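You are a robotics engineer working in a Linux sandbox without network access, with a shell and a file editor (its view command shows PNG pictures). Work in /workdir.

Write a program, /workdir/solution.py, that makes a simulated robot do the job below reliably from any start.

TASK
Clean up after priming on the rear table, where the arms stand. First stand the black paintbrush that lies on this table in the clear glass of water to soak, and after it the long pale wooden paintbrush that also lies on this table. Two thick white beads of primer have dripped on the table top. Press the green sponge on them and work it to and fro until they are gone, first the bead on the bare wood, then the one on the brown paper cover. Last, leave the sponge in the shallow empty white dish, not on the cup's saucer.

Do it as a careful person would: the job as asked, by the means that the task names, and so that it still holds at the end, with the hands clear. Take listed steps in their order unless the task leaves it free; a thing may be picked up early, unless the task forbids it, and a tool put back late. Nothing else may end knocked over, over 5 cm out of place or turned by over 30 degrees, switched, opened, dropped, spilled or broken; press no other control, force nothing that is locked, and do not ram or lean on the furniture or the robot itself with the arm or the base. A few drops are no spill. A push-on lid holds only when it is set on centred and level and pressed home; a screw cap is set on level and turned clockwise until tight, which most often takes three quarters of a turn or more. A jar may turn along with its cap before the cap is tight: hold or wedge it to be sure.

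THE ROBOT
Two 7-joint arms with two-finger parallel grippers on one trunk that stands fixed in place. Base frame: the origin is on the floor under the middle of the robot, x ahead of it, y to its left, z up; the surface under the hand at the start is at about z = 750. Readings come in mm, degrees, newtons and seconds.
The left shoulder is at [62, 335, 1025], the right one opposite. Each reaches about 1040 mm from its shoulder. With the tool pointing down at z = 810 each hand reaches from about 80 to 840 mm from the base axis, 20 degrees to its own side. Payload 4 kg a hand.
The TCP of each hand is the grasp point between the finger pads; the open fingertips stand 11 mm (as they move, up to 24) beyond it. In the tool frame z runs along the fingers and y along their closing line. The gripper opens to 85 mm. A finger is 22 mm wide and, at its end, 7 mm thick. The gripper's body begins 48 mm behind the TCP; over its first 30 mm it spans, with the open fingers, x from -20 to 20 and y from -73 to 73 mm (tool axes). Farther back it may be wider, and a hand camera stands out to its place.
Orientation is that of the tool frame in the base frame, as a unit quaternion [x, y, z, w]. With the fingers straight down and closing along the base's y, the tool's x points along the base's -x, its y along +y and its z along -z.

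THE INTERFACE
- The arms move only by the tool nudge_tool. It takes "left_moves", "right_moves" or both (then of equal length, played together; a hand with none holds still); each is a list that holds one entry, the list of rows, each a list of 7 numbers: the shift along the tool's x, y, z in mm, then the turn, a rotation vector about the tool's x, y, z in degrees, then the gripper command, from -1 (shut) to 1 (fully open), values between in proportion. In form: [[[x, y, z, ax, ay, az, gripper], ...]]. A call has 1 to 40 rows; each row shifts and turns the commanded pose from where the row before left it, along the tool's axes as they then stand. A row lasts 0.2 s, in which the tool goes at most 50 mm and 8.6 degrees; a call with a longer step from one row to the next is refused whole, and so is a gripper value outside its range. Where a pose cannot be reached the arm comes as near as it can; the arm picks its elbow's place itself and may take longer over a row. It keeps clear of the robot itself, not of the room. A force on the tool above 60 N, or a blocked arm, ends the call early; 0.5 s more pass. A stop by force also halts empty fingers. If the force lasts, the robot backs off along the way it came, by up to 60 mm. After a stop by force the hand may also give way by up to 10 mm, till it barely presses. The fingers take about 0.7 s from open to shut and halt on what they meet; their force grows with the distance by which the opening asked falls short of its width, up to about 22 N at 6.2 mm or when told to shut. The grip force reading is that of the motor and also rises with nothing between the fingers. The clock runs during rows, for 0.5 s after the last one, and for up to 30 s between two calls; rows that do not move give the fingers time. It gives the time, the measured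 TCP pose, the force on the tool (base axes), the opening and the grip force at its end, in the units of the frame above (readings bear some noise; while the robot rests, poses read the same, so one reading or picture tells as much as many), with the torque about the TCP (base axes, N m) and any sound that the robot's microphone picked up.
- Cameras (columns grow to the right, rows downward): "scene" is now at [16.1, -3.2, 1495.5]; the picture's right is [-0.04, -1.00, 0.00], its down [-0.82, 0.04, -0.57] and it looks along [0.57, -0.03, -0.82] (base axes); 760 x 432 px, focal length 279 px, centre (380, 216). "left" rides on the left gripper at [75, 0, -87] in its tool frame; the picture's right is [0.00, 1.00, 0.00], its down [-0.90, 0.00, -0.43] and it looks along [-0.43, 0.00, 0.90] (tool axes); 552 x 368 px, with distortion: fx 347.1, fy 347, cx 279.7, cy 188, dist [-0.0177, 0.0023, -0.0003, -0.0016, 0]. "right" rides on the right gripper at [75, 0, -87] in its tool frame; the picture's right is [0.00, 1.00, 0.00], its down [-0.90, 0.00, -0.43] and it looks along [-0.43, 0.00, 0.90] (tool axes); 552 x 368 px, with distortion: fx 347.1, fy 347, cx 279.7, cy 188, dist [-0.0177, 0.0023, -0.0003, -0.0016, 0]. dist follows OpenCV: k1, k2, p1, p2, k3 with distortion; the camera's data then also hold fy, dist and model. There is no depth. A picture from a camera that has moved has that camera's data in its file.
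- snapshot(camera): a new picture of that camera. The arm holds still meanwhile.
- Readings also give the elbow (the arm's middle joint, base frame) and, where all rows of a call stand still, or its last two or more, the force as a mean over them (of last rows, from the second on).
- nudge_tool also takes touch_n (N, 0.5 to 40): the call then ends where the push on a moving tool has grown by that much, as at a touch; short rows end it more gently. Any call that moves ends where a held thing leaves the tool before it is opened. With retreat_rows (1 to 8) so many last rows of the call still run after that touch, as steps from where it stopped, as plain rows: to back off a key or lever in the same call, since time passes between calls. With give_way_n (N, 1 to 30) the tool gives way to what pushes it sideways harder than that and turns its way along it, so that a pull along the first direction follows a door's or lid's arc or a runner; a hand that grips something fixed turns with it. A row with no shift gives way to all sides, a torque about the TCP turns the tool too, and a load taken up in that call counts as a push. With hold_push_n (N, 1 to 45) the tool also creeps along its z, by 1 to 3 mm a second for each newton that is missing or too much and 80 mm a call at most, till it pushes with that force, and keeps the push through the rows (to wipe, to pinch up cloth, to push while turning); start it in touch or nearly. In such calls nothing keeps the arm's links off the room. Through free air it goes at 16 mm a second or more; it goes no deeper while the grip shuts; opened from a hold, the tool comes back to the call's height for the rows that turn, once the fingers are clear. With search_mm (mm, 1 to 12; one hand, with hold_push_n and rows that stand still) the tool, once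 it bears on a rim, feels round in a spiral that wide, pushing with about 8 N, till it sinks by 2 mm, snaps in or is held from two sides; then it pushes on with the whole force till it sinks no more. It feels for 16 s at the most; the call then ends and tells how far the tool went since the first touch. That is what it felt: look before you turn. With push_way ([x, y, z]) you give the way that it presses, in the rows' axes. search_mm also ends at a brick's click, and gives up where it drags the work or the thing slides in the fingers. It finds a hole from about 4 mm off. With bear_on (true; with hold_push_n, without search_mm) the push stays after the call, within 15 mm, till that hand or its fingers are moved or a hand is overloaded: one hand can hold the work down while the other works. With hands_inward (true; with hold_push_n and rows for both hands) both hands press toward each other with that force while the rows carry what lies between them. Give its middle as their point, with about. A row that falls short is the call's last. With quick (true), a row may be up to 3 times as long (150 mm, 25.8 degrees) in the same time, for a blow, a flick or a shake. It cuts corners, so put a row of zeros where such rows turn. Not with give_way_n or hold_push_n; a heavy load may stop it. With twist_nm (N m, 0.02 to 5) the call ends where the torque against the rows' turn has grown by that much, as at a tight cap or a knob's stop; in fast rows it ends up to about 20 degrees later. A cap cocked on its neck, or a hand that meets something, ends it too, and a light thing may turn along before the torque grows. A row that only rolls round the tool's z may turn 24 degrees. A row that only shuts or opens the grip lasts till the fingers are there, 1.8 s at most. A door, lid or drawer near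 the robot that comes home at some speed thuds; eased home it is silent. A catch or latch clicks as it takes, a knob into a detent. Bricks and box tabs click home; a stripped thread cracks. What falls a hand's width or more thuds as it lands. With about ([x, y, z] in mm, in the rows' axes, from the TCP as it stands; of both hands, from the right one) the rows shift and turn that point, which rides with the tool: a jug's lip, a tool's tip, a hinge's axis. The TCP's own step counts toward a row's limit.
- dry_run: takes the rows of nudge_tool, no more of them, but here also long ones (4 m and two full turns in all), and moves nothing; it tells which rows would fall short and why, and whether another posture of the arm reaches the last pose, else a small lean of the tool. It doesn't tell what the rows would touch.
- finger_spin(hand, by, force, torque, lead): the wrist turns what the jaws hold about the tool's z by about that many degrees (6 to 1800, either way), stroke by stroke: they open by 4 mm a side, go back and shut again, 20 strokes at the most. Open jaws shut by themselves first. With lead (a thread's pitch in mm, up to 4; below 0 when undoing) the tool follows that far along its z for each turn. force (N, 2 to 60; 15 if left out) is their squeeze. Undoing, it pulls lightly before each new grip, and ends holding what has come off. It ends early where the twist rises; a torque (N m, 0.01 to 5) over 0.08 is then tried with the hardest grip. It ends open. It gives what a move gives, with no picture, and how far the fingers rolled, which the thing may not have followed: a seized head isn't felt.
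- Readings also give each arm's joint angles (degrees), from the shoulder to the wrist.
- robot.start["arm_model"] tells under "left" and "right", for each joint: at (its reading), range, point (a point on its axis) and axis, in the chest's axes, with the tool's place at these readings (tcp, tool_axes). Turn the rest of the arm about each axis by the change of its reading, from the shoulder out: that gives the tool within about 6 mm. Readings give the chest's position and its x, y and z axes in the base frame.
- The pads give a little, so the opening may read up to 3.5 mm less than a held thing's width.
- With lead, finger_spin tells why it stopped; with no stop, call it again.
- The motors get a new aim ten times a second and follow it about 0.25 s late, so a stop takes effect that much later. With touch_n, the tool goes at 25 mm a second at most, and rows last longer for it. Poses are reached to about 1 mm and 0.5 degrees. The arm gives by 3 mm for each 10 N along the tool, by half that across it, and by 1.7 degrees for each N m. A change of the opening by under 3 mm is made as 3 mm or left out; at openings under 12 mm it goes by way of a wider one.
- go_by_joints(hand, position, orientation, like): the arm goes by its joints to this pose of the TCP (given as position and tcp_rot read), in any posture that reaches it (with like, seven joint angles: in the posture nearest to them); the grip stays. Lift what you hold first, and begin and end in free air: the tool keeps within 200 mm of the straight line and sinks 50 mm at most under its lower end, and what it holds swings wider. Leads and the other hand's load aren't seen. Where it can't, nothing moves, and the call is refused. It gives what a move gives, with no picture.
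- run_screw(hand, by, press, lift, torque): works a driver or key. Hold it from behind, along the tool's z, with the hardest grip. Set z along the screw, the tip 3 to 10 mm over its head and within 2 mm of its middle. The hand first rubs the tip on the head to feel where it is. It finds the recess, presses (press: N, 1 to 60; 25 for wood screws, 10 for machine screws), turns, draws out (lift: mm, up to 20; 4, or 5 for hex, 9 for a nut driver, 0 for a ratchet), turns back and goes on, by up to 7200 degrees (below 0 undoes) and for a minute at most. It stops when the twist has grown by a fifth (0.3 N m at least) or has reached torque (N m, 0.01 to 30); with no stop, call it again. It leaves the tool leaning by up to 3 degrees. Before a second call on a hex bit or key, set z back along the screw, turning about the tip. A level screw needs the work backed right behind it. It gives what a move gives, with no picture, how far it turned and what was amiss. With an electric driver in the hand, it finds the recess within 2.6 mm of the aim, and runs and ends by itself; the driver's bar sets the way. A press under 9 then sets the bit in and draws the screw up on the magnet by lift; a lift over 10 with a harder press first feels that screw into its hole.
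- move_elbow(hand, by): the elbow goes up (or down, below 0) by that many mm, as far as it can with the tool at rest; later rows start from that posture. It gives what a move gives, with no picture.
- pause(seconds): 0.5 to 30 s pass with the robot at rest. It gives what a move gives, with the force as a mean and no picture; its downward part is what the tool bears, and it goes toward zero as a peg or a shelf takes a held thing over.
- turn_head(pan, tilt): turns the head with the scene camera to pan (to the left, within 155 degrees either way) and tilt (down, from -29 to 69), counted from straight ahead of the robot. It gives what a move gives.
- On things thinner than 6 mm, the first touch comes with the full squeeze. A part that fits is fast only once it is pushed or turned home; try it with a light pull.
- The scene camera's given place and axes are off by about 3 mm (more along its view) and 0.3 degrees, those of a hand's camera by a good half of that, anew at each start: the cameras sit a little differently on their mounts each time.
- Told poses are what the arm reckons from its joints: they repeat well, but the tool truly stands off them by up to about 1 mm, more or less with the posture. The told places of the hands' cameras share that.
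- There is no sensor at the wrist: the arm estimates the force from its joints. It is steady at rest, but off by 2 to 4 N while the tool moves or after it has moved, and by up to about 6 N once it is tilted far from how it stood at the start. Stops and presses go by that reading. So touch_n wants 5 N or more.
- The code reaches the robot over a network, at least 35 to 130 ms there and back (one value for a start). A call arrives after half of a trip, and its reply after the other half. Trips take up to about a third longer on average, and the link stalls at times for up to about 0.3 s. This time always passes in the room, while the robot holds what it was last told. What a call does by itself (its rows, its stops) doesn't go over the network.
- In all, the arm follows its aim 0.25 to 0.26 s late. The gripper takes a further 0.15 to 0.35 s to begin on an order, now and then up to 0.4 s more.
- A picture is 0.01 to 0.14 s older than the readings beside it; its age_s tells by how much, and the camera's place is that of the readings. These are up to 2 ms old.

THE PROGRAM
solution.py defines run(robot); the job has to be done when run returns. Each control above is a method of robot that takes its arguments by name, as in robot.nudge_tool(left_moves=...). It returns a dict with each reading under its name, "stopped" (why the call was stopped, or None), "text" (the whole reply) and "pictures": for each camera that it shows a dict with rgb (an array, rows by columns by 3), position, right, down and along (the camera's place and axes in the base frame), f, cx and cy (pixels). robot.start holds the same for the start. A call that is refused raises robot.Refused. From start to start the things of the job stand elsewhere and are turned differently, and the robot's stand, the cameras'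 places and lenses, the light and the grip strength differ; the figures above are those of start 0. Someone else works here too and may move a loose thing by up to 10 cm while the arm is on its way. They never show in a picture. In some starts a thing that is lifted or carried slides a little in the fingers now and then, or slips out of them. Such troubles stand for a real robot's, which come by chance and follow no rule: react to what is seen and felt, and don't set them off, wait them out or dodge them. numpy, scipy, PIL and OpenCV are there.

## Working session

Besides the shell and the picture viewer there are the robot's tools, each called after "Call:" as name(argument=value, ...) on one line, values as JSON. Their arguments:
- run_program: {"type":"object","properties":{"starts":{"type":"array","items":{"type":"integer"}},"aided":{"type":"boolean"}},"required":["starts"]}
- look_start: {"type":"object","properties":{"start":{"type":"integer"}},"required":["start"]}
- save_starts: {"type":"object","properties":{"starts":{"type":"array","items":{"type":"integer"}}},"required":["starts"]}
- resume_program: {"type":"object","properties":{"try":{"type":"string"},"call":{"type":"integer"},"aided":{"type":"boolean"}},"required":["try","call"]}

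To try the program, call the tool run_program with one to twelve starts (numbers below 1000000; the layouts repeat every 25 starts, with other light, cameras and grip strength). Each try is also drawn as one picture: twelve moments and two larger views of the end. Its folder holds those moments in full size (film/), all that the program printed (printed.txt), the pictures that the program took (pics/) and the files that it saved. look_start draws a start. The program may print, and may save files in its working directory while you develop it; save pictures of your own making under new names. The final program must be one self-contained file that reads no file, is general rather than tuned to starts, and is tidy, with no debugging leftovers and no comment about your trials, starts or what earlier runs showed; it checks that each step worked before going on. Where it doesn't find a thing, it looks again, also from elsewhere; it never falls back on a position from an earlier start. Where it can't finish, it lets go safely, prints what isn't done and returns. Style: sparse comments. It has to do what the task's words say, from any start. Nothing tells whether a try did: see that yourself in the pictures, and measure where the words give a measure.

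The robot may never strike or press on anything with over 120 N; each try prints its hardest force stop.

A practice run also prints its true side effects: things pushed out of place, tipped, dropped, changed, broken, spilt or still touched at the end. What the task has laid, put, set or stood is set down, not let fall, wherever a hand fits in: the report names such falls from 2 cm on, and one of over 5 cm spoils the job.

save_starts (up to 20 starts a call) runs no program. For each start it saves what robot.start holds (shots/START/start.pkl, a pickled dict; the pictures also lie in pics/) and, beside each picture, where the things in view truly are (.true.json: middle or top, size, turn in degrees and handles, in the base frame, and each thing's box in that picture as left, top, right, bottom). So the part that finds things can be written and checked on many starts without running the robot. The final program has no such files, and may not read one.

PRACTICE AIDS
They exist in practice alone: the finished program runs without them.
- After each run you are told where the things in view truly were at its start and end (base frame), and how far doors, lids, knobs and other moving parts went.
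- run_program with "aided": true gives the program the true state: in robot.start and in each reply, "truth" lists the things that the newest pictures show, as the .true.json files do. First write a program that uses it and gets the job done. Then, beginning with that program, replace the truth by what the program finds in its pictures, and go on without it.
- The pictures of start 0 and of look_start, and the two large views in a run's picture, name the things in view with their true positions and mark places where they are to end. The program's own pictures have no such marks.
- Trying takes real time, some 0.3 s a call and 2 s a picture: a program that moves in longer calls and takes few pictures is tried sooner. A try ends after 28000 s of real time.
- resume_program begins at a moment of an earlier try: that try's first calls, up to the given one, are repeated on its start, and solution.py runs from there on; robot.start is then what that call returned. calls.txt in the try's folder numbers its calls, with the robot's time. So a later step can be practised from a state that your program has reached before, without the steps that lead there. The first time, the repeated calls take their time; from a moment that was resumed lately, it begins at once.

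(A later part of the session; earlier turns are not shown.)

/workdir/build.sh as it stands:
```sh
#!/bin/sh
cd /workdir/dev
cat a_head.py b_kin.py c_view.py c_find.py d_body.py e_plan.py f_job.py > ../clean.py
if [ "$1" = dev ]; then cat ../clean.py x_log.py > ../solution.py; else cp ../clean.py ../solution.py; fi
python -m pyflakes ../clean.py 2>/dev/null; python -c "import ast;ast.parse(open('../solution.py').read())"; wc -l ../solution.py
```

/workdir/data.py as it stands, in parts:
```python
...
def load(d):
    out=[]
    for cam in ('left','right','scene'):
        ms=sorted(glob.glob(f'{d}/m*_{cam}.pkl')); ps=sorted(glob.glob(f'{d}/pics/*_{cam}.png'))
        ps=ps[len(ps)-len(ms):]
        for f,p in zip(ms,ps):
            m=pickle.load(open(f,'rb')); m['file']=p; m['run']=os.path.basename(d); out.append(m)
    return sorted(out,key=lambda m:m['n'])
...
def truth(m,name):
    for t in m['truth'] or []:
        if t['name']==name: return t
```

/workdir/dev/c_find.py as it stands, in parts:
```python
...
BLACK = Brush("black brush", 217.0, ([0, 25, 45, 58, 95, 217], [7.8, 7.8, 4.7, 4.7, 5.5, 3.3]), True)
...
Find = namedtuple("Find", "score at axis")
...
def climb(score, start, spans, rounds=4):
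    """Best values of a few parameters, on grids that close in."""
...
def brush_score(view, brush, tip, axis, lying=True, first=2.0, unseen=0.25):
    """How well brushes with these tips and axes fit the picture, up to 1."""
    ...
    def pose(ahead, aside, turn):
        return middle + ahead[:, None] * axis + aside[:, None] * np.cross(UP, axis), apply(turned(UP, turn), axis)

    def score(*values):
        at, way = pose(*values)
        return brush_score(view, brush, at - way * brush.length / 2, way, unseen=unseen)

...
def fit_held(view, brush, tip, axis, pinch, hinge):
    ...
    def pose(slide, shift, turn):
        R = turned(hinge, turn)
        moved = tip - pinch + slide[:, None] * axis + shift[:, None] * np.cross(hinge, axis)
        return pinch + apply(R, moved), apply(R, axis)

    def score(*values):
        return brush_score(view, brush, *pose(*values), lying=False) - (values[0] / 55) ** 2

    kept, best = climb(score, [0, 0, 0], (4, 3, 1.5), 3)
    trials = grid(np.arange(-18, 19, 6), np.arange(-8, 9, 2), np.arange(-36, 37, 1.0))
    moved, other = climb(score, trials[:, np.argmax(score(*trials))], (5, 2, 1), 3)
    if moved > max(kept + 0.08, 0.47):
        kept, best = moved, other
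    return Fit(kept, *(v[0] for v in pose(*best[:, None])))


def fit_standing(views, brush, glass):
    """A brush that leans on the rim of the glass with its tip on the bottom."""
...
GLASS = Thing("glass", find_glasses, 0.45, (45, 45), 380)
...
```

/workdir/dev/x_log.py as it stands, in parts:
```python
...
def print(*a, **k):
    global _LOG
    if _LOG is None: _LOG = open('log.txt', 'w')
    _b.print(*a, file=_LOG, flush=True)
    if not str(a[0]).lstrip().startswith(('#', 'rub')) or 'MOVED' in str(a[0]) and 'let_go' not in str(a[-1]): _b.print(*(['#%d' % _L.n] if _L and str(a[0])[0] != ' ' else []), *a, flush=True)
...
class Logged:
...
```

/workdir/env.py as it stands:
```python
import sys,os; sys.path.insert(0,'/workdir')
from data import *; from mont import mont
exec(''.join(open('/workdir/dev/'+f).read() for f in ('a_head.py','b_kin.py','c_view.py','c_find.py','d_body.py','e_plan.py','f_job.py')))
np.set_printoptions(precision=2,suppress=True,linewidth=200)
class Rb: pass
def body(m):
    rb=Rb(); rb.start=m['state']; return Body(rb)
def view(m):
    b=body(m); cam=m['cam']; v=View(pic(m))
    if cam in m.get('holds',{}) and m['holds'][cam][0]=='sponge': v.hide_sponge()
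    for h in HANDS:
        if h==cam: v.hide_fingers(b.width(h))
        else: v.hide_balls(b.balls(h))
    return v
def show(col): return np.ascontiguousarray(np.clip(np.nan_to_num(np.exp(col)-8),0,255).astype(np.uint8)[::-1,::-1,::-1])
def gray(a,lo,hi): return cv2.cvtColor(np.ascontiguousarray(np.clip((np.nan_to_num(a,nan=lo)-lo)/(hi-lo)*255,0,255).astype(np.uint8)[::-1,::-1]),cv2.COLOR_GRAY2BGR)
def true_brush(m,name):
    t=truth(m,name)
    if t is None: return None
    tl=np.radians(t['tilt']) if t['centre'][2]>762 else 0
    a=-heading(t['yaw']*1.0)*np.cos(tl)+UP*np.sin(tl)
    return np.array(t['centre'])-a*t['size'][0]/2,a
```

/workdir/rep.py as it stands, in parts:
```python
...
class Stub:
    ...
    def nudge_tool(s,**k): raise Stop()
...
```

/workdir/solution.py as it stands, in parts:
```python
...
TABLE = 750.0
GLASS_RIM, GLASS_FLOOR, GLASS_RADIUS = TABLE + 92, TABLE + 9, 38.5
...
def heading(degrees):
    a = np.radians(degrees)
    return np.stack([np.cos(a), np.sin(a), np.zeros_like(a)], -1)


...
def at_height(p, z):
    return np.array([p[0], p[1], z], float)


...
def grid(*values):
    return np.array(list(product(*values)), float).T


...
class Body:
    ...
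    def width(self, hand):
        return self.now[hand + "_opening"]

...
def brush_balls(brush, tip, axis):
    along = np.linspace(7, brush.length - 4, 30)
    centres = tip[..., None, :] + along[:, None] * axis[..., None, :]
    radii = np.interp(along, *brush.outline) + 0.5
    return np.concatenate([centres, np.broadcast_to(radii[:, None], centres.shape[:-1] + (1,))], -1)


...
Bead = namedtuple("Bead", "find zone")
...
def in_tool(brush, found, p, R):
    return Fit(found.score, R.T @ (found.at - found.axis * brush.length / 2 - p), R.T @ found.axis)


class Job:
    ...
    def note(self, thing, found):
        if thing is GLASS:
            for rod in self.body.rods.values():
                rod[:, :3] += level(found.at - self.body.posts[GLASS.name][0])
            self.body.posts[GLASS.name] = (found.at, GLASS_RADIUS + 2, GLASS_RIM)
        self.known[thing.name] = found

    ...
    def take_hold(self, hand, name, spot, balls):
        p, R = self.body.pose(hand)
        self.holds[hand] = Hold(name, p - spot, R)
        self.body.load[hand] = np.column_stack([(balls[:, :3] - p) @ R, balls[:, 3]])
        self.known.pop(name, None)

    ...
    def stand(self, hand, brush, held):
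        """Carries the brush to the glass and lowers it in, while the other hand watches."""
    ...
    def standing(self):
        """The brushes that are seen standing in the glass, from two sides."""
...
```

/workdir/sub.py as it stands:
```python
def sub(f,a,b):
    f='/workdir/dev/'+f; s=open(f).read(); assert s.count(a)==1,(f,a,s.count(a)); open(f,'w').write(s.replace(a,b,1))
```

View /workdir/view/b.png

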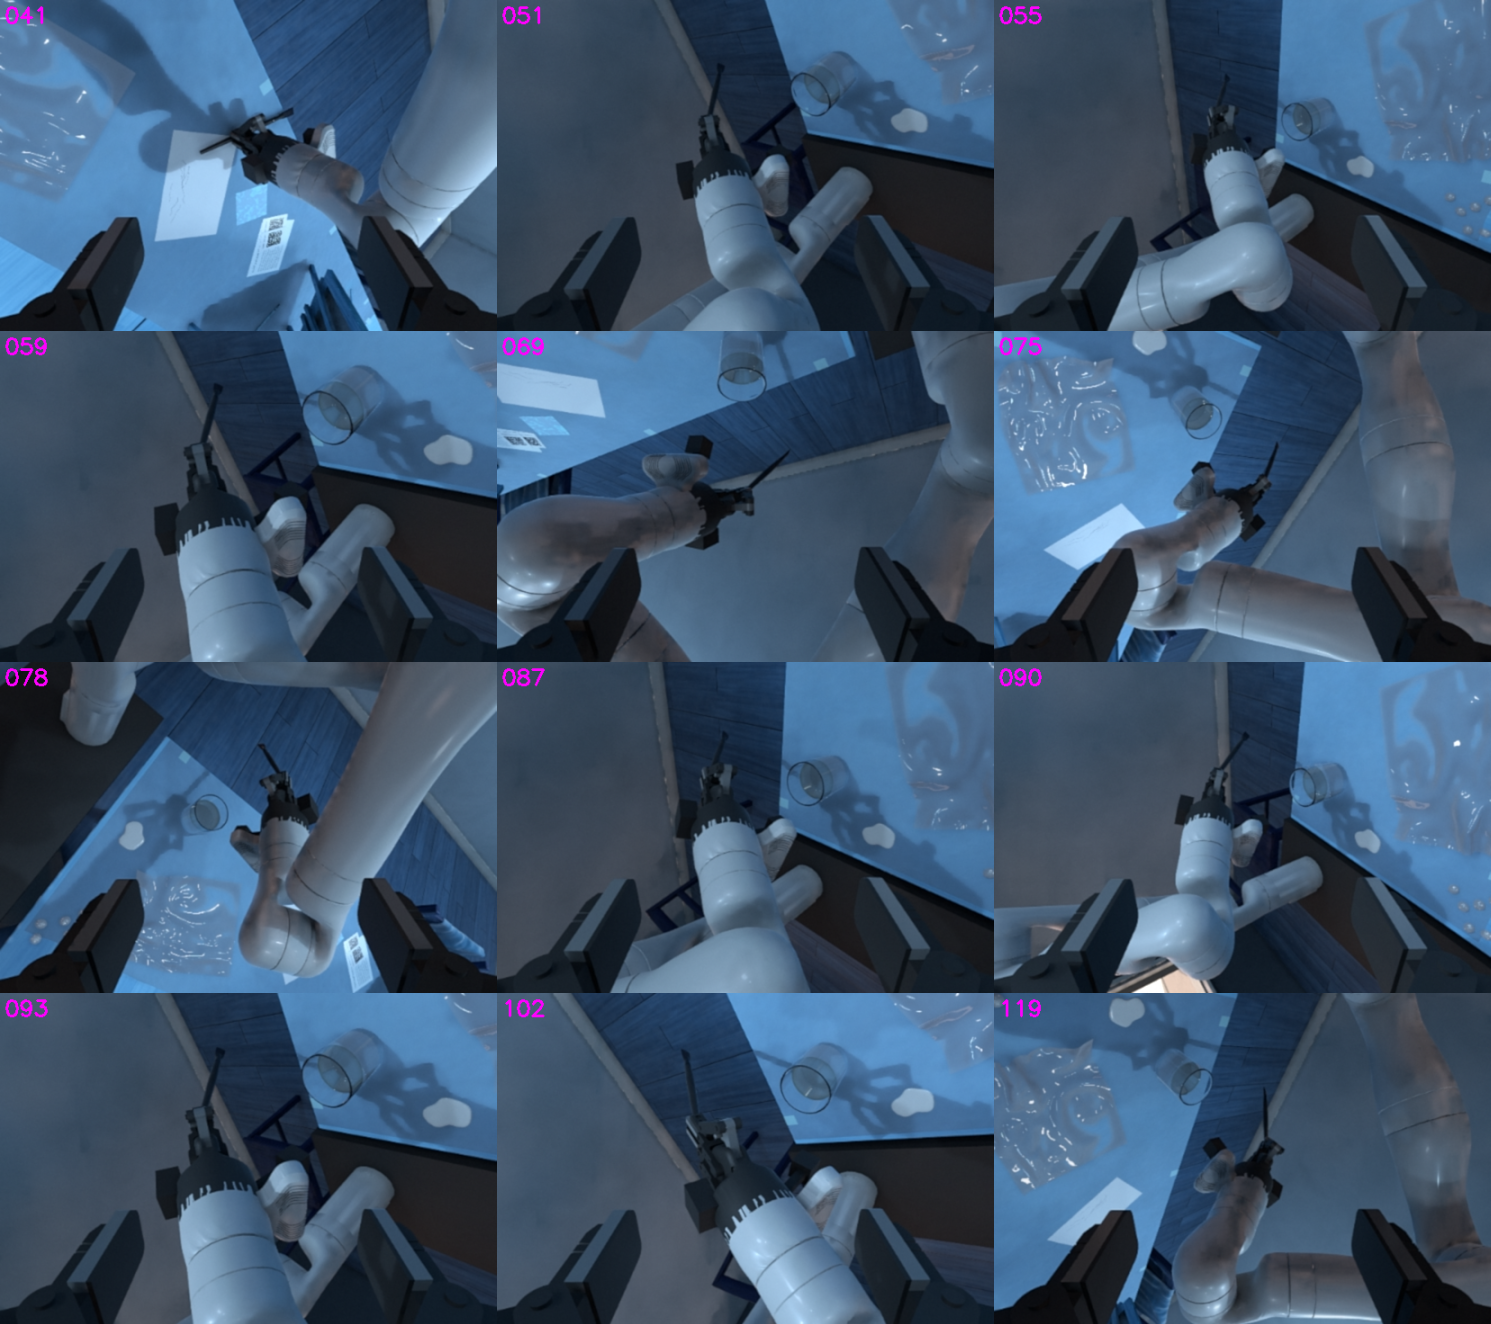

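View /workdir/view/v015.png

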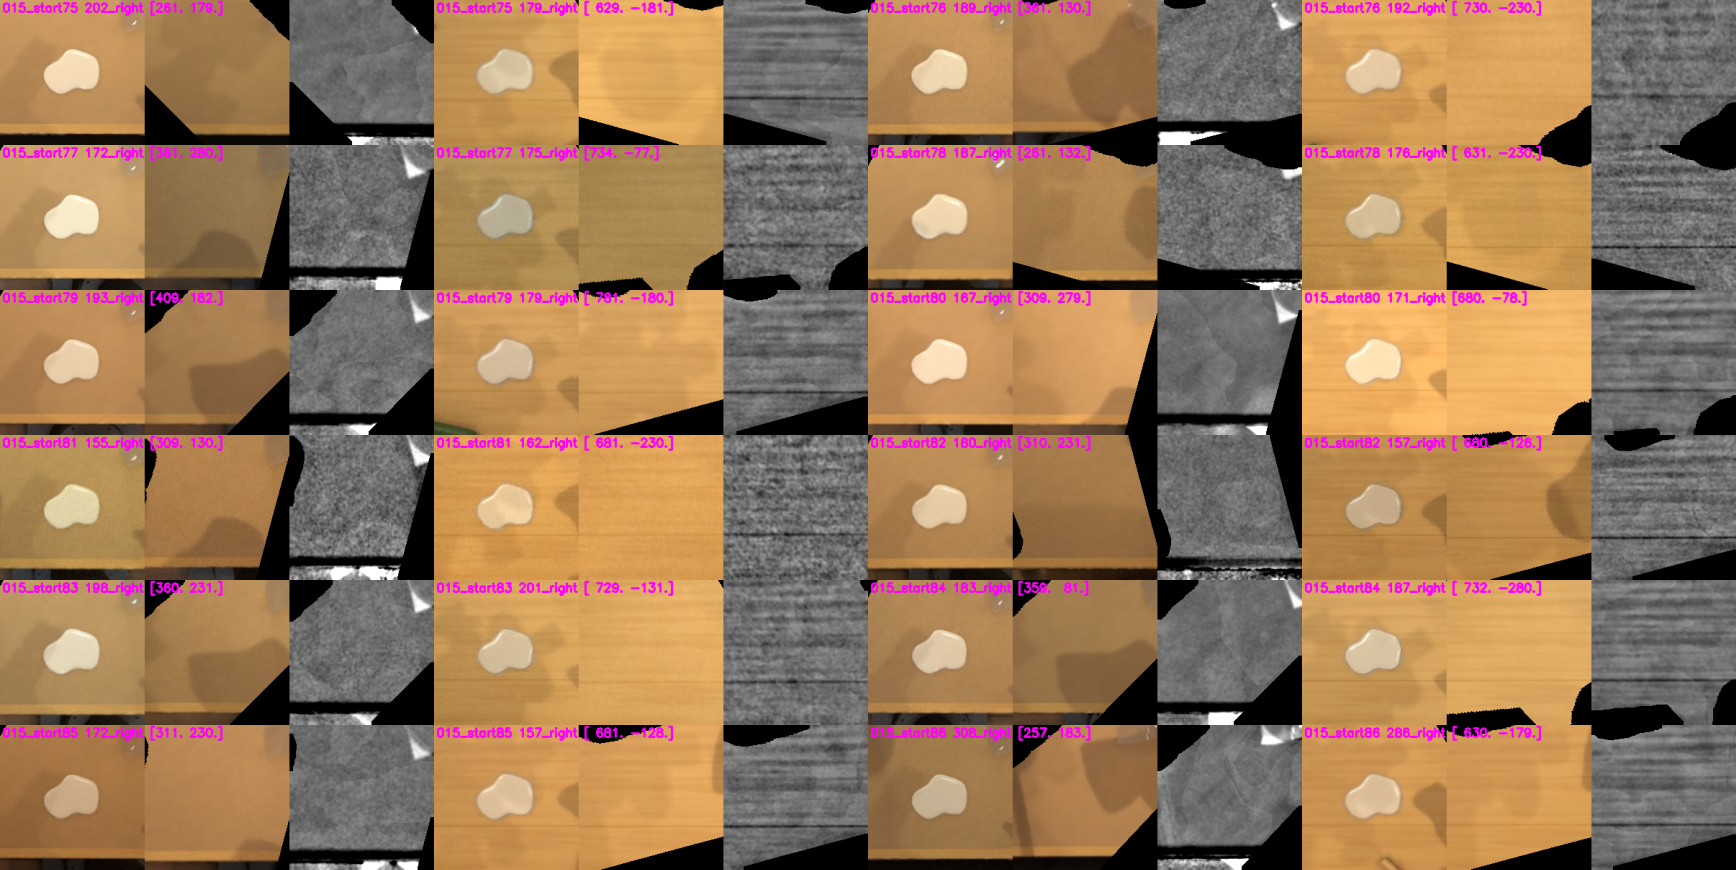

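```bash
cd /workdir && cat dev/x_log.py; echo ------; cat dev/x_inject.py; echo ------; cat t_held2.py; echo -----; cat heldset2.py; echo ----; cat data.py; nproc
```

```text
# ======== development only
import pickle as _pk, inspect as _in
import builtins as _b
_LOG = None
def print(*a, **k):
    global _LOG
    if _LOG is None: _LOG = open('log.txt', 'w')
    _b.print(*a, file=_LOG, flush=True)
    if not str(a[0]).lstrip().startswith(('#', 'rub')) or 'MOVED' in str(a[0]) and 'let_go' not in str(a[-1]): _b.print(*(['#%d' % _L.n] if _L and str(a[0])[0] != ' ' else []), *a, flush=True)
np.set_printoptions(precision=1, suppress=True, linewidth=220)
class Logged:
    def __init__(self, robot):
        self._r = robot; self.Refused = robot.Refused; self.n = 0; self.job = None
        self.start = dict(robot.start); self.state = robot.start; self.truth = {}
        self._keep(robot.start, 'start')
    def _keep(self, r, tag):
        for t in r.get('truth', []):
            old = self.truth.get(t['name'])
            if old and t['name'] not in ('glass pebble', 'code card') and tag[:3] != 'rub' and 'centre' in t and np.linalg.norm(np.subtract(t['centre'], old['centre'])) > 6 and max(t['centre'][2], old['centre'][2]) - t.get('size', [0,0,31])[2] / 2 < 757:
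                print(f'  #{self.n} MOVED', t['name'], old['centre'], '->', t['centre'], old.get('yaw'), t.get('yaw'), tag)
            self.truth[t['name']] = t
        if 'left_position' in r: self.state = r
        for cam, pic in r.get('pictures', {}).items():
            st = {k: v for k, v in self.state.items() if k not in ('pictures', 'truth')}
            st['arm_model'] = self.start.get('arm_model')
            d = dict(pic); d.pop('rgb')
            j = self.job
            extra = {} if j is None else dict(holds={h: tuple(v) for h, v in j.holds.items()}, load=dict(j.body.load), rods={k: v.copy() for k, v in j.body.rods.items()}, known={k: tuple(v) for k, v in j.known.items()})
            _pk.dump({'cam': cam, 'pic': d, 'state': st, 'truth': r.get('truth'), 'tag': tag, 'n': self.n, **extra}, open(f'm{self.n:03d}_{cam}.pkl', 'wb'))
    def __getattr__(self, name):
        def call(**kw):
            self.n += 1
            f = _in.currentframe().f_back; names = []
            while f:
                if f.f_code.co_name in vars(Job) and f.f_code.co_name not in ('look', 'view_of', 'view_at', 'locate'):
                    th = f.f_locals.get('thing') or f.f_locals.get('brush')
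                    names.append(f.f_code.co_name + (':' + th.name.split()[0] if th else ''))
                f = f.f_back
            tag = ' '.join(names[:2])
            r = getattr(self._r, name)(**kw)
            self._keep(r, tag)
            if name == 'dry_run':
                if 'short' in r['text']: print(f'  #{self.n} dry [{tag}]:', r['text'][:130].replace('\n', ' '))
            elif r.get('stopped') and 'as much as was asked' not in r['stopped']: print(f'  #{self.n} stopped [{tag}]:', r['stopped'][:160])
            if tag.startswith('rub') and name == 'nudge_tool' and len(kw['right_moves'][0] if 'right_moves' in kw else []) > 25: print('   rub z', r['right_position'][2] - self.job.holds['right'].offset[2] - 750 + GRIP_HEIGHT, r['right_ft_force'])
            if name == 'go_by_joints': print(f'  #{self.n} go_by_joints')
            if 'sound' in r['text'] or 'heard' in r['text']: print(f'  #{self.n}', [l for l in r['text'].split('\n') if 'sound' in l or 'heard' in l])
            return r
        return call
_NAMES = {'black brush': 'flat paintbrush', 'pale brush': 'bristle paintbrush', 'glass': 'brush water glass', 'sponge': 'sponge', 'dish': 'drip dish'}
_L = None
def _show(x):
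    if isinstance(x, (Find, Fit)): return f'({x.score:.2f} {x[1]} {np.degrees(np.arctan2(-x.axis[1], -x.axis[0])):.0f}/{np.degrees(np.arcsin(x.axis[2])):.0f})'
    if isinstance(x, tuple) and len(x) == 2 and isinstance(x[1], View): return _show(x[0])
    return str(x)
def _true(name):
    t = _L.truth.get(_NAMES.get(name))
    return '' if not t else f"true {t['centre']} {t.get('yaw')} {t.get('foot_top_z', t.get('top_z'))}"
def _wrap(owner, name, text):
    f = owner[name] if isinstance(owner, dict) else getattr(owner, name)
    def g(*a, **k):
        r = f(*a, **k)
        s = text(r, *a, **k)
        if s: print(f"#{_L.n} t={_L.state['time']:.0f} {name}", s, flush=True)
        return r
    if isinstance(owner, dict): owner[name] = g
    else: setattr(owner, name, g)
def _mid(fit, brush): return fit.tip + fit.axis * brush.length / 2
_wrap(Job, 'confirm', lambda r, s, thing, guess, *a: f'{thing.name} guess {_show(guess)} -> {_show(r)} {_true(thing.name)}')
_wrap(Job, 'survey', lambda r, s, thorough=False: f"{thorough} roll {s.body.posts.get('roll', [None])[0]}")
_wrap(Job, 'pick', lambda r, s, hand, brush, found, roll, **k: f'{hand} {roll} {k} ' + ('none' if r is None else f'z {s.body.pose(hand)[1][:, 2] * 100} y {s.body.pose(hand)[1][2, 1] * 100:.0f} fit {r.score:.2f} tip {r.tip} w {s.body.width(hand)} {_true(brush.name)}'))
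_wrap(globals(), 'fit_held', lambda r, view, brush, tip, axis, pinch, hinge: f'{r.score:.2f} dtip {r.tip - tip} mid {_mid(r, brush)} {_show(r)} nominal {tip + axis * brush.length / 2} side {abs(unit(view.eye - pinch) @ hinge):.2f} w {[_L.job.body.width(h) for h in _L.job.holds]} {_true(brush.name)}')
_wrap(globals(), 'fit_standing', lambda r, views, brush, glass: f'{brush.name} mid {_mid(r, brush)} {_show(r)} {_true(brush.name)}')
_wrap(globals(), 'strongest', lambda r, finds: _in.stack()[2].function in ('watch', 'stand', 'sponge_hand', 'put_away') and f'[{_in.stack()[2].function}] {_show(r)} ' + ' '.join(_true(n) for n in (['glass'] if _in.stack()[2].function in ('watch', 'stand') else ['sponge', 'dish'])))
_wrap(Body, 'feel', lambda r, s, hand, *a: f"[{_in.stack()[2].function}] left {r:.1f} F {s.now[hand + '_ft_force']} {'touch' if s.now['stopped'] else ''}")
def _marks(r, view, middle):
    j = _L.job
    for b, zone in j.beads:
        if apart(b.at, middle) < 1:
            im = np.clip(np.nan_to_num(np.exp(view.sample(r[0])) - 8), 0, 255).astype(np.uint8)[..., ::-1].copy()
            m = im.copy(); m[r[1]] = (255, 0, 0); m[r[1] & zone] = (0, 0, 255); m[ring_round(zone, 0, 1)] = (0, 255, 0)
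            cv2.imwrite(f'marks{_L.n:03d}.png', np.hstack([im[::-1, ::-1], m[::-1, ::-1]]))
            t = _L.truth.get('sponge'); h = next(iter(j.holds), None); s = ''
            if t and h: p, R = j.body.pose(h); s = f"sponge in tool {(np.array(t['centre']) - p) @ R} w {j.body.width(h)} g {j.body.now[h + '_grip_force']}"
            return f'left {(r[1] & zone).sum()} seen {r[2][zone].mean():.2f} {s}'
_wrap(globals(), 'white_marks', _marks)
_wrap(globals(), 'fit_lying', lambda r, view, brush, middle, axis, spans, **k: _in.stack()[3].function == 'check_pinch' and f'pinch{spans[0]} {_show(r)} along {(r.at - middle) @ axis:.0f} dist {np.linalg.norm(view.eye - middle):.0f}')
_wrap(Body, 'aim', lambda r, s, hand, *a, **k: '' if r else f'{hand} NO POSE')
_wrap(globals(), 'yellowness', lambda r, view, middle: f'{middle} {r:.3f}')
_init = Job.__init__
def _new_init(self, robot): _init(self, robot); robot.job = self
Job.__init__ = _new_init
_run = run
def run(robot):
    global _L
    _L = Logged(robot)
    _run(_L)
    print('time', _L.state['time'], 'calls', _L.n)
_travel = Body.travel
def _logged_travel(self, hand, stops, R, price, opening=None):
    n0 = _L.n
    keep = dict(now={k: v for k, v in self.now.items() if k not in ('pictures', 'truth')}, arm_model=_L.start['arm_model'], opening=dict(self.opening), load=dict(self.load), claimed=dict(self.claimed), posts=dict(self.posts), rods=dict(self.rods), whim=self.whim, args=(hand, stops, R, price, opening), who=_in.stack()[1].function)
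    k = _travel(self, hand, stops, R, price, opening)
    if k is None:
        print(f'#{_L.n} NO ROUTE', hand, keep['who'], 'dry runs', _L.n - n0, 'goals', np.isfinite(price).sum(), 'q', self.joints(hand))
        _pk.dump(keep, open(f'route{_L.n:03d}.pk', 'wb'))
    return k
Body.travel = _logged_travel
------

# ======== fault injection (development only)
_done = set()
def _once(k):
    if k in _done: return False
    _done.add(k); print('Inject', k); return True
_locate = Job.locate
_shift = {}
def _loc(self, thing, besides=()):
    found, view = _locate(self, thing, besides)
    caller = _in.stack()[1].function
    d = None
    if thing.name == PALE.name and _once('A pale'): d = found.axis * (45 if found.at[0] % 2 > 1 else -50)
    if thing.name == BLACK.name and _once('A black'): d = found.axis * (35 if found.at[0] % 2 > 1 else -30)
    if thing is SPONGE and _once('B sponge'): d = _shift['sponge'] = found.axis * (22 if found.at[0] % 2 > 1 else -22)
    if thing is DISH and _once('D dish'): d = _shift['dish'] = heading(found.at[0] * 100) * 24
    if d is not None: found = found._replace(at=found.at + d)
    return found, view
Job.locate = _loc
_fs, _fd = find_sponges, find_dishes
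def find_sponges(*a, **k):
    d = _shift.pop('sponge', 0)
    return [f._replace(at=f.at + d) for f in _fs(*a, **k)]
def find_dishes(view, middle, half):
    d = _shift.pop('dish', 0)
    return [f._replace(at=f.at + d) for f in _fd(view, middle - d, half)]
_stand = Job.stand
def _st(self, hand, brush, held):
    if brush is BLACK and _once('C glass'):
        g = self.known[GLASS.name]
        self.note(GLASS, g._replace(at=g.at + 85 * heading(g.at[0] * 100)))
    _stand(self, hand, brush, held)
Job.stand = _st
_guesses = Job.guesses
def _gu(self, thing):
    if thing is SPONGE and 'E' not in _done:
        if len(self.views) == 1: return []
        _once('E')
        keep = self.views; self.views = keep[1:]
        r = _guesses(self, thing); self.views = keep
        return r
    return _guesses(self, thing)
Job.guesses = _gu
_rub = Job.rub
def _ru(self, hand, *a):
    _rub(self, hand, *a)
    if _once('F slip'):
        self.body.send(hand, np.tile([0, 0, -0, 0, 0, 0, 1], (3, 1)))
        self.body.fingers(hand, SPONGE_GRIP)
Job.rub = _ru
------
from env import *
import env,warnings; warnings.simplefilter('ignore')
from multiprocessing import Pool
S=pickle.load(open('heldset.pkl','rb'))
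def mk(d):
    v=View.__new__(View); v.__dict__.update(d); v.image=d['image'].astype(np.float32); return v
src=open('dev/c_find.py').read(); src=src[src.index('def fit_held'):src.index('def fit_standing')]
def var(*subs):
    s=src
    for a,b in subs:
        assert a in s; s=s.replace(a,b)
    g=dict(vars(env)); exec(s,g); return g['fit_held']
V={'now':var(),'quad':var(('np.abs(values[0]) / 1000','(values[0] / 70) ** 2'),('np.arange(-36, 37, 6)','np.arange(-18, 19, 6)')),
 'quad50':var(('np.abs(values[0]) / 1000','(values[0] / 50) ** 2'),('np.arange(-36, 37, 6)','np.arange(-12, 13, 6)'))}
def one(i):
    o=S[i]; v=mk(o['v']); br=BLACK if o['dark'] else PALE; r=[]
    for f in V.values():
        x=f(v,br,o['tip0'],o['ax0'],o['p']+18*o['R'][:,2],o['R'][:,1]); e=x.tip-o['tip']
        r.append((x.score,e@o['axis'],np.linalg.norm(e-(e@o['axis'])*o['axis'])))
    return r
R=np.array(Pool(2).map(one,range(len(S))))
for k,name in enumerate(V):
    r=R[:,k]; ok=np.array([abs(o['slide'])<30 for o in S])
    print(name,'score',np.sort(r[ok,0])[:6],'along',np.sort(np.abs(r[ok,1]))[-8:],'across',np.sort(r[ok,2])[-6:])
    print('   ',[(S[i]['name'],r[i].round(2).tolist(),round(S[i]['slide']),round(S[i]['turn'])) for i in np.argsort(-np.hypot(r[:,1],r[:,2]))[:6]])
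-----
from env import *
import glob,pickle,warnings; warnings.simplefilter('ignore')
out=[]
for d in sorted(glob.glob('runs/00[789]*')+glob.glob('runs/01*')):
    if not os.path.exists(d+'/log.txt'): continue
    first=None; prev=None
    for m in load(d):
        if m['tag'].startswith('watch') and m['cam']!='scene':
            hand=OTHER[m['cam']]
            if hand not in m['holds']: continue
            name=m['holds'][hand][0]; br=BLACK if name==BLACK.name else PALE
            tt=truth(m,'flat paintbrush' if br.dark else 'bristle paintbrush')
            if tt is None: continue
            v=view(m)
            for rod in m['rods'].values(): v.hide_balls(rod,2)
            p,R=body(m).pose(hand); key=(name,tuple(m['holds'][hand][1]))
            L=m['load'][hand]; new=key!=prev
            if new: first=L; prev=key
            ax0=R@unit(first[-1,:3]-first[0,:3]); tip0=p+R@first[0,:3]-7*ax0
            c=np.array(tt['centre'],float); lo,hi=tt['foot_top_z']
            tilt=np.radians(tt['tilt']); axis=-heading(tt['yaw']*1.0)*np.cos(tilt)+UP*np.sin(tilt)
            pinch=p+18*R[:,2]
            slide=(c-axis*br.length/2-pinch)@axis-(tip0-pinch)@ax0
            turn=np.degrees(np.arctan2(np.cross(ax0,axis)@R[:,1],ax0@axis))
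            v.image=v.image.astype(np.float16)
            out.append(dict(v=v.__dict__,dark=br.dark,tip0=tip0,ax0=ax0,tip=c-axis*br.length/2,axis=axis,p=p,R=R,name=f"{m['run']}#{m['n']}",file=m['file'],slide=slide,turn=turn,new=new))
pickle.dump(out,open('heldset.pkl','wb')); print(len(out),sum(o['dark'] for o in out))
for o in out:
    if o['new'] and (abs(o['slide'])>7 or abs(o['turn'])>6): print(o['name'],o['dark'],'%.0f %.0f'%(o['slide'],o['turn']))
print(np.percentile([o['slide'] for o in out if o['new']],[5,25,50,75,95]),sum(o['new'] for o in out))
----
import glob,pickle,os,cv2
def load(d):
    out=[]
    for cam in ('left','right','scene'):
        ms=sorted(glob.glob(f'{d}/m*_{cam}.pkl')); ps=sorted(glob.glob(f'{d}/pics/*_{cam}.png'))
        ps=ps[len(ps)-len(ms):]
        for f,p in zip(ms,ps):
            m=pickle.load(open(f,'rb')); m['file']=p; m['run']=os.path.basename(d); out.append(m)
    return sorted(out,key=lambda m:m['n'])
def pic(m):
    return dict(m['pic'],rgb=cv2.imread(m['file'])[...,::-1].copy())
import json
def shots():
    out=[]
    for d in sorted(glob.glob('/workdir/shots/*'),key=lambda d:int(d.split('/')[-1])):
        s=pickle.load(open(d+'/start.pkl','rb'))
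        T=[t for c in ('scene','left','right') for t in json.load(open(f'{d}/pics/000_{c}.true.json'))['things']]
        for cam,p in s['pictures'].items():
            p=dict(p); p.pop('rgb')
            out.append(dict(cam=cam,pic=p,state={k:v for k,v in s.items() if k!='pictures'},truth=T,tag='start',n=0,file=f'{d}/pics/000_{cam}.png',run='shot'+d.split('/')[-1]))
    return out
def truth(m,name):
    for t in m['truth'] or []:
        if t['name']==name: return t
2
```

```bash
cd /workdir && python - <<'E'
from sub import sub
sub('c_find.py','''        return brush_score(view, brush, *pose(*values), lying=False) - (values[0] / 55) ** 2

    kept, best = climb(score, [0, 0, 0], (4, 3, 1.5), 3)
    trials = grid(np.arange(-18, 19, 6), np.arange(-8, 9, 2), np.arange(-36, 37, 1.0))
    moved, other = climb(score, trials[:, np.argmax(score(*trials))], (5, 2, 1), 3)
    if moved > max(kept + 0.08, 0.47):
        kept, best = moved, other
''','''        return brush_score(view, brush, *pose(*values), lying=False) - (values[0] / 55) ** 2

    kept, best = climb(score, [0, 0, 0], (4, 3, 1.5), 3)
    for turns in (np.arange(-36, 37.0), np.r_[-84:-36, 37:85.0]):
        trials = grid(np.arange(-18, 19, 6), np.arange(-8, 9, 2), turns)
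        moved, other = climb(score, trials[:, np.argmax(score(*trials))], (5, 2, 1), 3)
        if moved > max(kept + 0.08, 0.47):
            kept, best = moved, other
        if kept > 0.47:
            break
''')
E
./build.sh dev
python - <<'E'
import pickle,glob,json
s=pickle.load(open(sorted(glob.glob('/workdir/runs/014_start48/m000_*.pkl'))[0],'rb'))
am=s['state']['arm_model']
open('/workdir/dev/x_resume.py','w').write('''

# ======== resume harness (development only)
_AM = %r
def run(robot):
    global _L
    robot.start.setdefault('arm_model', _AM)
    _L = Logged(robot)
    job = Job(_L); body = job.body
    body.opening['left'] = 0
    print(' pose', body.pose('left'), body.width('left'))
    seen = Find(1.0, np.array([746.0, 338, 755]), -heading(72.0))
    job.note(GLASS, Find(1.0, np.array([355.0, 294, GLASS_RIM - 1]), heading(0.0)))
    job.beads = [Bead(Find(1, np.array([630.0, -179, 750]), heading(0.0)), None), Bead(Find(1, np.array([257.0, 183, 750]), heading(0.0)), None)]
    tip = seen.at - seen.axis * BLACK.length / 2
    job.take_hold('left', BLACK.name, at_height(seen.at, TABLE), brush_balls(BLACK, tip, seen.axis))
    job.handled.append(BLACK)
    held = in_tool(BLACK, seen, *body.pose('left'))
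    print(' held', repr(held), repr(job.holds))
    job.stand('left', BLACK, held)
    print(' standing', job.standing())
''' % (am,))
E
cat dev/x_resume.py >> solution.py; tail -5 solution.py | cut -c1-150
```

```text
1586 ../solution.py
    job.handled.append(BLACK)
    held = in_tool(BLACK, seen, *body.pose('left'))
    print(' held', repr(held), repr(job.holds))
    job.stand('left', BLACK, held)
    print(' standing', job.standing())
```

Call:
resume_program(try="015_start86", call=34, aided=true)

```text
start 86: the program crashed; ended at 91 s after 13 calls; force stops 0; side effects: none; picture: runs/016_start86/film.png
truly, at the start (base frame, mm): flat paintbrush middle [746.0, 338.0, 755.0], turned 72.0 degrees; brush water glass middle [355.0, 294.0, 796.0], turned 44.0 degrees; bristle paintbrush middle [467.0, -287.0, 756.0], turned -134.0 degrees; sponge middle [275.0, -328.0, 766.0]; drip dish middle [306.0, -575.0, 758.0], turned 42.0 degrees; coffee cup middle [598.0, -533.0, 783.0], turned -55.0 degrees; plastic wrapping film middle [458.0, 80.0, 754.0], its own corners [[620.0, 26.0, 758.0], [542.0, 230.0, 754.0], [304.0, 124.0, 762.0], [375.0, -29.0, 782.0]], 90% lying open; saucer middle [591.0, -523.0, 760.0], turned 90.0 degrees; kitchen roll middle [819.0, -311.0, 862.0], turned 90.0 degrees; glasses case lid middle [583.0, -678.0, 779.0], turned to -0.0 degrees (shut 0.0, open 95.0)
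truly, at the end (base frame, mm): flat paintbrush middle [469.0, 260.0, 756.0], turned 67.0 degrees; brush water glass middle [362.0, 274.0, 796.0], turned 33.0 degrees; bristle paintbrush middle [467.0, -287.0, 756.0], turned -134.0 degrees; sponge middle [275.0, -328.0, 766.0]; plastic wrapping film middle [459.0, 81.0, 755.0], its own corners [[620.0, 25.0, 758.0], [545.0, 229.0, 756.0], [306.0, 129.0, 761.0], [375.0, -29.0, 782.0]], 90% lying open
truly, parts that move: glasses case lid turns from 0 (shut) to 95 (open) degrees: -0 at the start, -0 to -0 on the way, -0 at the end
 pose (array([734.8, 306.6, 775.2]), array([[ 0.3,  1. ,  0. ],
       [ 1. , -0.3,  0. ],
       [ 0. ,  0. , -1. ]])) 11.2
 held Fit(score=1.0, tip=array([141.8,   0.6,  20.7]), axis=array([-1.,  0., -0.])) {'left': Hold(name='black brush', offset=array([-11.2, -31.4,  25.2]), R=array([[ 0.3,  1. ,  0. ],
       [ 1. , -0.3,  0. ],
       [ 0. ,  0. , -1. ]]))}
  #8 MOVED brush water glass [355.0, 294.0, 796.0] -> [361.0, 275.0, 796.0] 44.0 35.0 stand:black
Traceback (most recent call last):
  File "solution.py", line 1606, in run
    job.stand('left', BLACK, held)
    ~~~~~~~~~^^^^^^^^^^^^^^^^^^^^^
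  File "solution.py", line 1241, in stand
    body.go(hand, P[:OVER + 1], R[:OVER + 1], 0.7)
    ~~~~~~~^^^^^^^^^^^^^^^^^^^^^^^^^^^^^^^^^^^^^^^
  File "solution.py", line 742, in go
    if self.follow(hand, P, R, pace):
       ~~~~~~~~~~~^^^^^^^^^^^^^^^^^^
  File "solution.py", line 738, in follow
    return self.send(hand, self.rows(hand, P, R))
           ~~~~~~~~~^^^^^^^^^^^^^^^^^^^^^^^^^^^^^
  File "solution.py", line 721, in send
    raise Slip("what was held slipped out of the fingers")
<run_path>.Slip: what was held slipped out of the fingers
```

View /workdir/runs/016_start86/film.png

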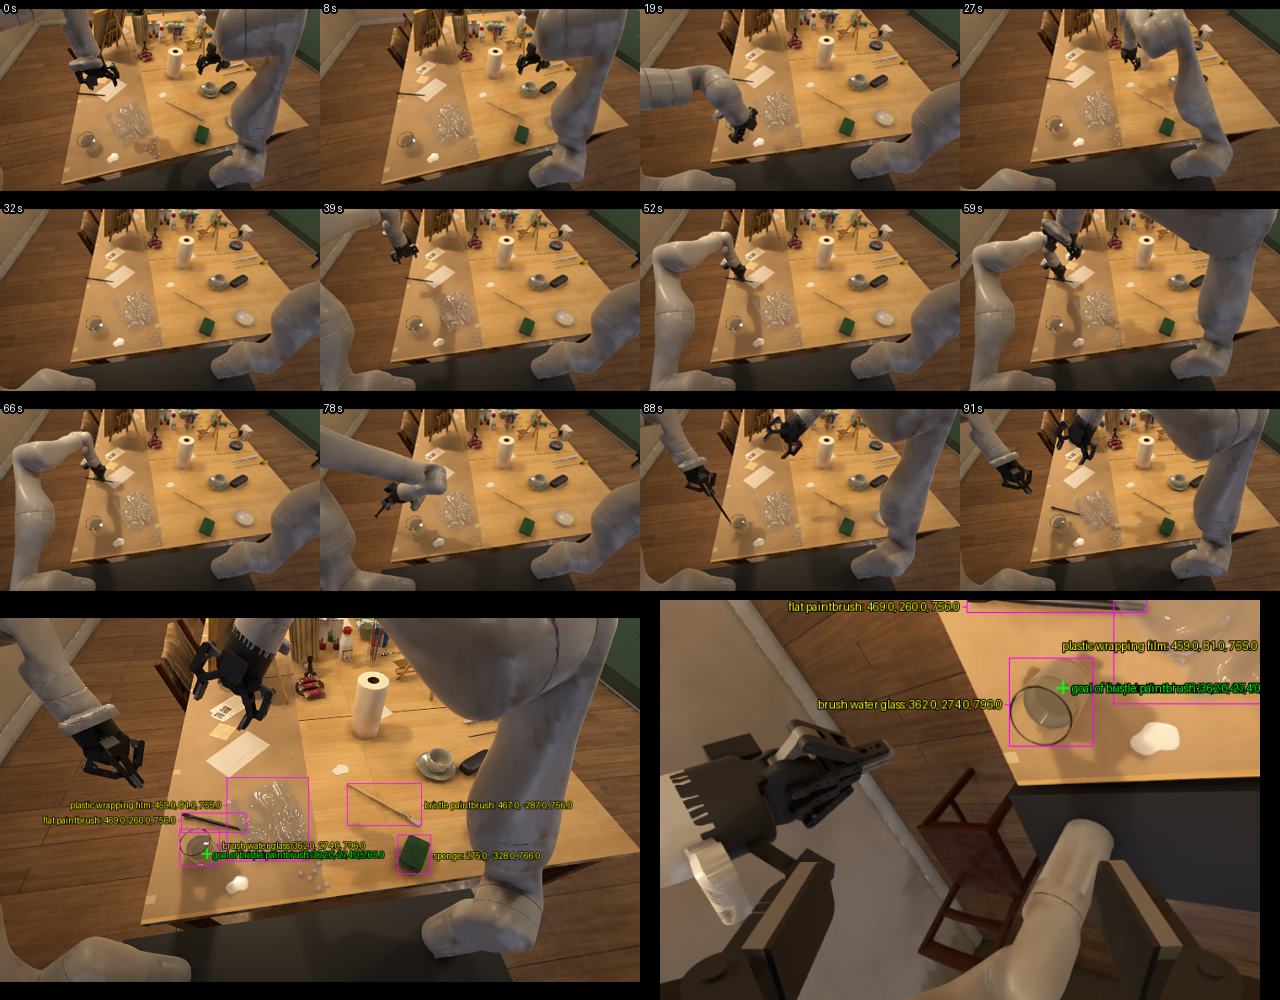

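```bash
cd /workdir && cat runs/016_start86/log.txt; cat runs/016_start86/calls.txt | tail -16; ls runs/016_start86 runs/016_start86/pics runs/016_start86/film; python - <<'E'
from env import *
import pickle
for m in load('runs/016_start86'):
    s=m['state']; t=truth(m,'flat paintbrush')
    print(m['n'],m['cam'],s['time'],s['left_position'],s['left_opening'],s['left_grip_force'],t and {k:t[k] for k in t if k in('centre','yaw','tilt','foot_top_z')})
E
```

```text
 pose (array([734.8, 306.6, 775.2]), array([[ 0.3,  1. ,  0. ],
       [ 1. , -0.3,  0. ],
       [ 0. ,  0. , -1. ]])) 11.2
 held Fit(score=1.0, tip=array([141.8,   0.6,  20.7]), axis=array([-1.,  0., -0.])) {'left': Hold(name='black brush', offset=array([-11.2, -31.4,  25.2]), R=array([[ 0.3,  1. ,  0. ],
       [ 1. , -0.3,  0. ],
       [ 0. ,  0. , -1. ]]))}
#6 t=82 fit_held 0.51 dtip [ 49.7 154.6   8.4] mid [396.9 384.  962.1] (0.51 [408.1 456.7 882.4] 81/47) nominal [387.4 351.4 966.2] side 0.55 w [7.5] true [403.0, 425.0, 919.0] 82.0 [837.0, 1002.0]
  #8 MOVED brush water glass [355.0, 294.0, 796.0] -> [361.0, 275.0, 796.0] 44.0 35.0 stand:black
#11 t=90 fit_held 0.51 dtip [ 14.5  17.1 -21.4] mid [408.4 330.6 954.8] (0.51 [374.7 319.6 852.2] -162/71) nominal [410.1 330.  966. ] side 0.68 w [7.5] true [395.0, 327.0, 908.0] -164.0 [803.0, 1014.0]
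  #13 stopped [stand:black]: stopped in row 3 (left hand): the held thing left the tool; the commanded pose is now the measured one
32 59.3 s snapshot
33 59.5 s dry_run
34 66.3 s nudge_tool
35 68.5 s nudge_tool
36 68.9 s dry_run
37 77.5 s nudge_tool
38 78.0 s dry_run
39 82.5 s nudge_tool
40 82.6 s snapshot
41 83.5 s dry_run
42 87.5 s nudge_tool
43 87.9 s dry_run
44 89.5 s nudge_tool
45 89.6 s snapshot
46 90.2 s dry_run
47 91.2 s nudge_tool
runs/016_start86:
calls.txt
film
film.png
log.txt
m006_right.pkl
m011_right.pkl
pics
printed.txt
solution.py

runs/016_start86/film:
00_0s.png
01_8s.png
02_19s.png
03_27s.png
04_32s.png
05_39s.png
06_52s.png
07_59s.png
08_66s.png
09_78s.png
10_88s.png
11_91s.png

runs/016_start86/pics:
053_right.json
053_right.png
059_right.json
059_right.png
6 right 82.5 [393.4, 349.7, 1004.9] 7.5 39.2 {'centre': [403.0, 425.0, 919.0], 'yaw': 82.0, 'tilt': 103, 'foot_top_z': [837.0, 1002.0]}
11 right 89.5 [437.7, 345.7, 1011.0] 7.5 40.2 {'centre': [395.0, 327.0, 908.0], 'yaw': -164.0, 'tilt': 98, 'foot_top_z': [803.0, 1014.0]}
```

```bash
cd /workdir && cat > solution.py <<'E'
import numpy as np
def run(robot):
    def tell(r):
        t=[t for t in r.get('truth',[]) if t['name']=='flat paintbrush']
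        print(r['time'],r['left_position'],r['left_opening'],r['left_grip_force'],r['left_ft_force'],r['stopped'],t and {k:t[0][k] for k in ('centre','yaw','tilt','foot_top_z')})
    tell(robot.snapshot(camera='left'))
    for k in range(5):
        r=robot.nudge_tool(left_moves=[[[0,0,-9.5,0,0,0,-1]]*2])
        print('   ',r['left_opening'],r['stopped'])
        tell(robot.snapshot(camera='left'))
    robot.pause(seconds=2)
    tell(robot.snapshot(camera='left'))
    tell(robot.snapshot(camera='scene'))
    for k in range(3):
        r=robot.nudge_tool(left_moves=[[[0,0,-9.5,0,0,0,-1]]*3])
        tell(robot.snapshot(camera='left'))
E
```

```text
(no output)
```

Call:
resume_program(try="015_start86", call=34, aided=true)

```text
start 86: the program crashed; ended at 66 s after 1 calls; force stops 0; side effects: black brush is still touched; sketch is still touched; picture: runs/017_start86/film.png
truly, at the start (base frame, mm): flat paintbrush middle [746.0, 338.0, 755.0], turned 72.0 degrees; brush water glass middle [355.0, 294.0, 796.0], turned 44.0 degrees; bristle paintbrush middle [467.0, -287.0, 756.0], turned -134.0 degrees; sponge middle [275.0, -328.0, 766.0]; drip dish middle [306.0, -575.0, 758.0], turned 42.0 degrees; coffee cup middle [598.0, -533.0, 783.0], turned -55.0 degrees; plastic wrapping film middle [458.0, 80.0, 754.0], its own corners [[620.0, 26.0, 758.0], [542.0, 230.0, 754.0], [304.0, 124.0, 762.0], [375.0, -29.0, 782.0]], 90% lying open; saucer middle [591.0, -523.0, 760.0], turned 90.0 degrees; kitchen roll middle [819.0, -311.0, 862.0], turned 90.0 degrees; glasses case lid middle [583.0, -678.0, 779.0], turned to -0.0 degrees (shut 0.0, open 95.0)
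truly, at the end (base frame, mm): flat paintbrush middle [745.0, 338.0, 755.0], turned 72.0 degrees; brush water glass middle [355.0, 294.0, 796.0], turned 44.0 degrees; bristle paintbrush middle [467.0, -287.0, 756.0], turned -134.0 degrees; sponge middle [275.0, -328.0, 766.0]; drip dish middle [306.0, -575.0, 758.0], turned 42.0 degrees; pencil sketch middle [767.0, 192.0, 750.0], its own corners [[887.0, 160.0, 750.0], [742.0, 312.0, 750.0], [648.0, 223.0, 750.0], [792.0, 71.0, 750.0]], 100% lying open; gold leaf backing card middle [897.0, 259.0, 750.0], turned 150.0 degrees; code card middle [1000.0, 272.0, 751.0], turned 140.0 degrees; code card middle [1029.0, 251.0, 751.0], turned 142.0 degrees; class leaflet middle [1050.0, 235.0, 750.0], turned 133.0 degrees; plastic wrapping film middle [458.0, 80.0, 754.0], its own corners [[620.0, 26.0, 758.0], [542.0, 230.0, 754.0], [304.0, 124.0, 762.0], [375.0, -29.0, 782.0]], 90% lying open
truly, parts that move: glasses case lid turns from 0 (shut) to 95 (open) degrees: -0 at the start, -0 to -0 on the way, -0 at the end
Traceback (most recent call last):
  File "solution.py", line 6, in run
    tell(robot.snapshot(camera='left'))
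    ~~~~^^^^^^^^^^^^^^^^^^^^^^^^^^^^^^^
  File "solution.py", line 5, in tell
    print(r['time'],r['left_position'],r['left_opening'],r['left_grip_force'],r['left_ft_force'],r['stopped'],t and {k:t[0][k] for k in ('centre','yaw','tilt','foot_top_z')})
          ~^^^^^^^^
KeyError: 'time'
```

```bash
cd /workdir && cat > solution.py <<'E'
import numpy as np
def run(robot):
    def tell(r,cam='left'):
        s=robot.snapshot(camera=cam)
        t=[t for t in s.get('truth',[]) if t['name']=='flat paintbrush']
        print(r['time'],r['left_position'],r['left_opening'],r['left_grip_force'],r['left_ft_force'],r['stopped'],t and {k:t[0][k] for k in ('centre','yaw','tilt','foot_top_z')})
    tell(robot.start)
    w=np.array([1,2,2,2,2,2,2,1.]); w*=95/w.sum()
    tell(robot.nudge_tool(left_moves=[[[0,0,-x,0,0,0,-1] for x in w]]))
    r=robot.pause(seconds=1); tell(r); tell(r,'scene')
    for k in range(4):
        tell(robot.nudge_tool(left_moves=[[[0,0,-9.5,0,0,0,-1]]*3]))
    for k in range(4):
        tell(robot.pause(seconds=2))
E
```

```text
(no output)
```

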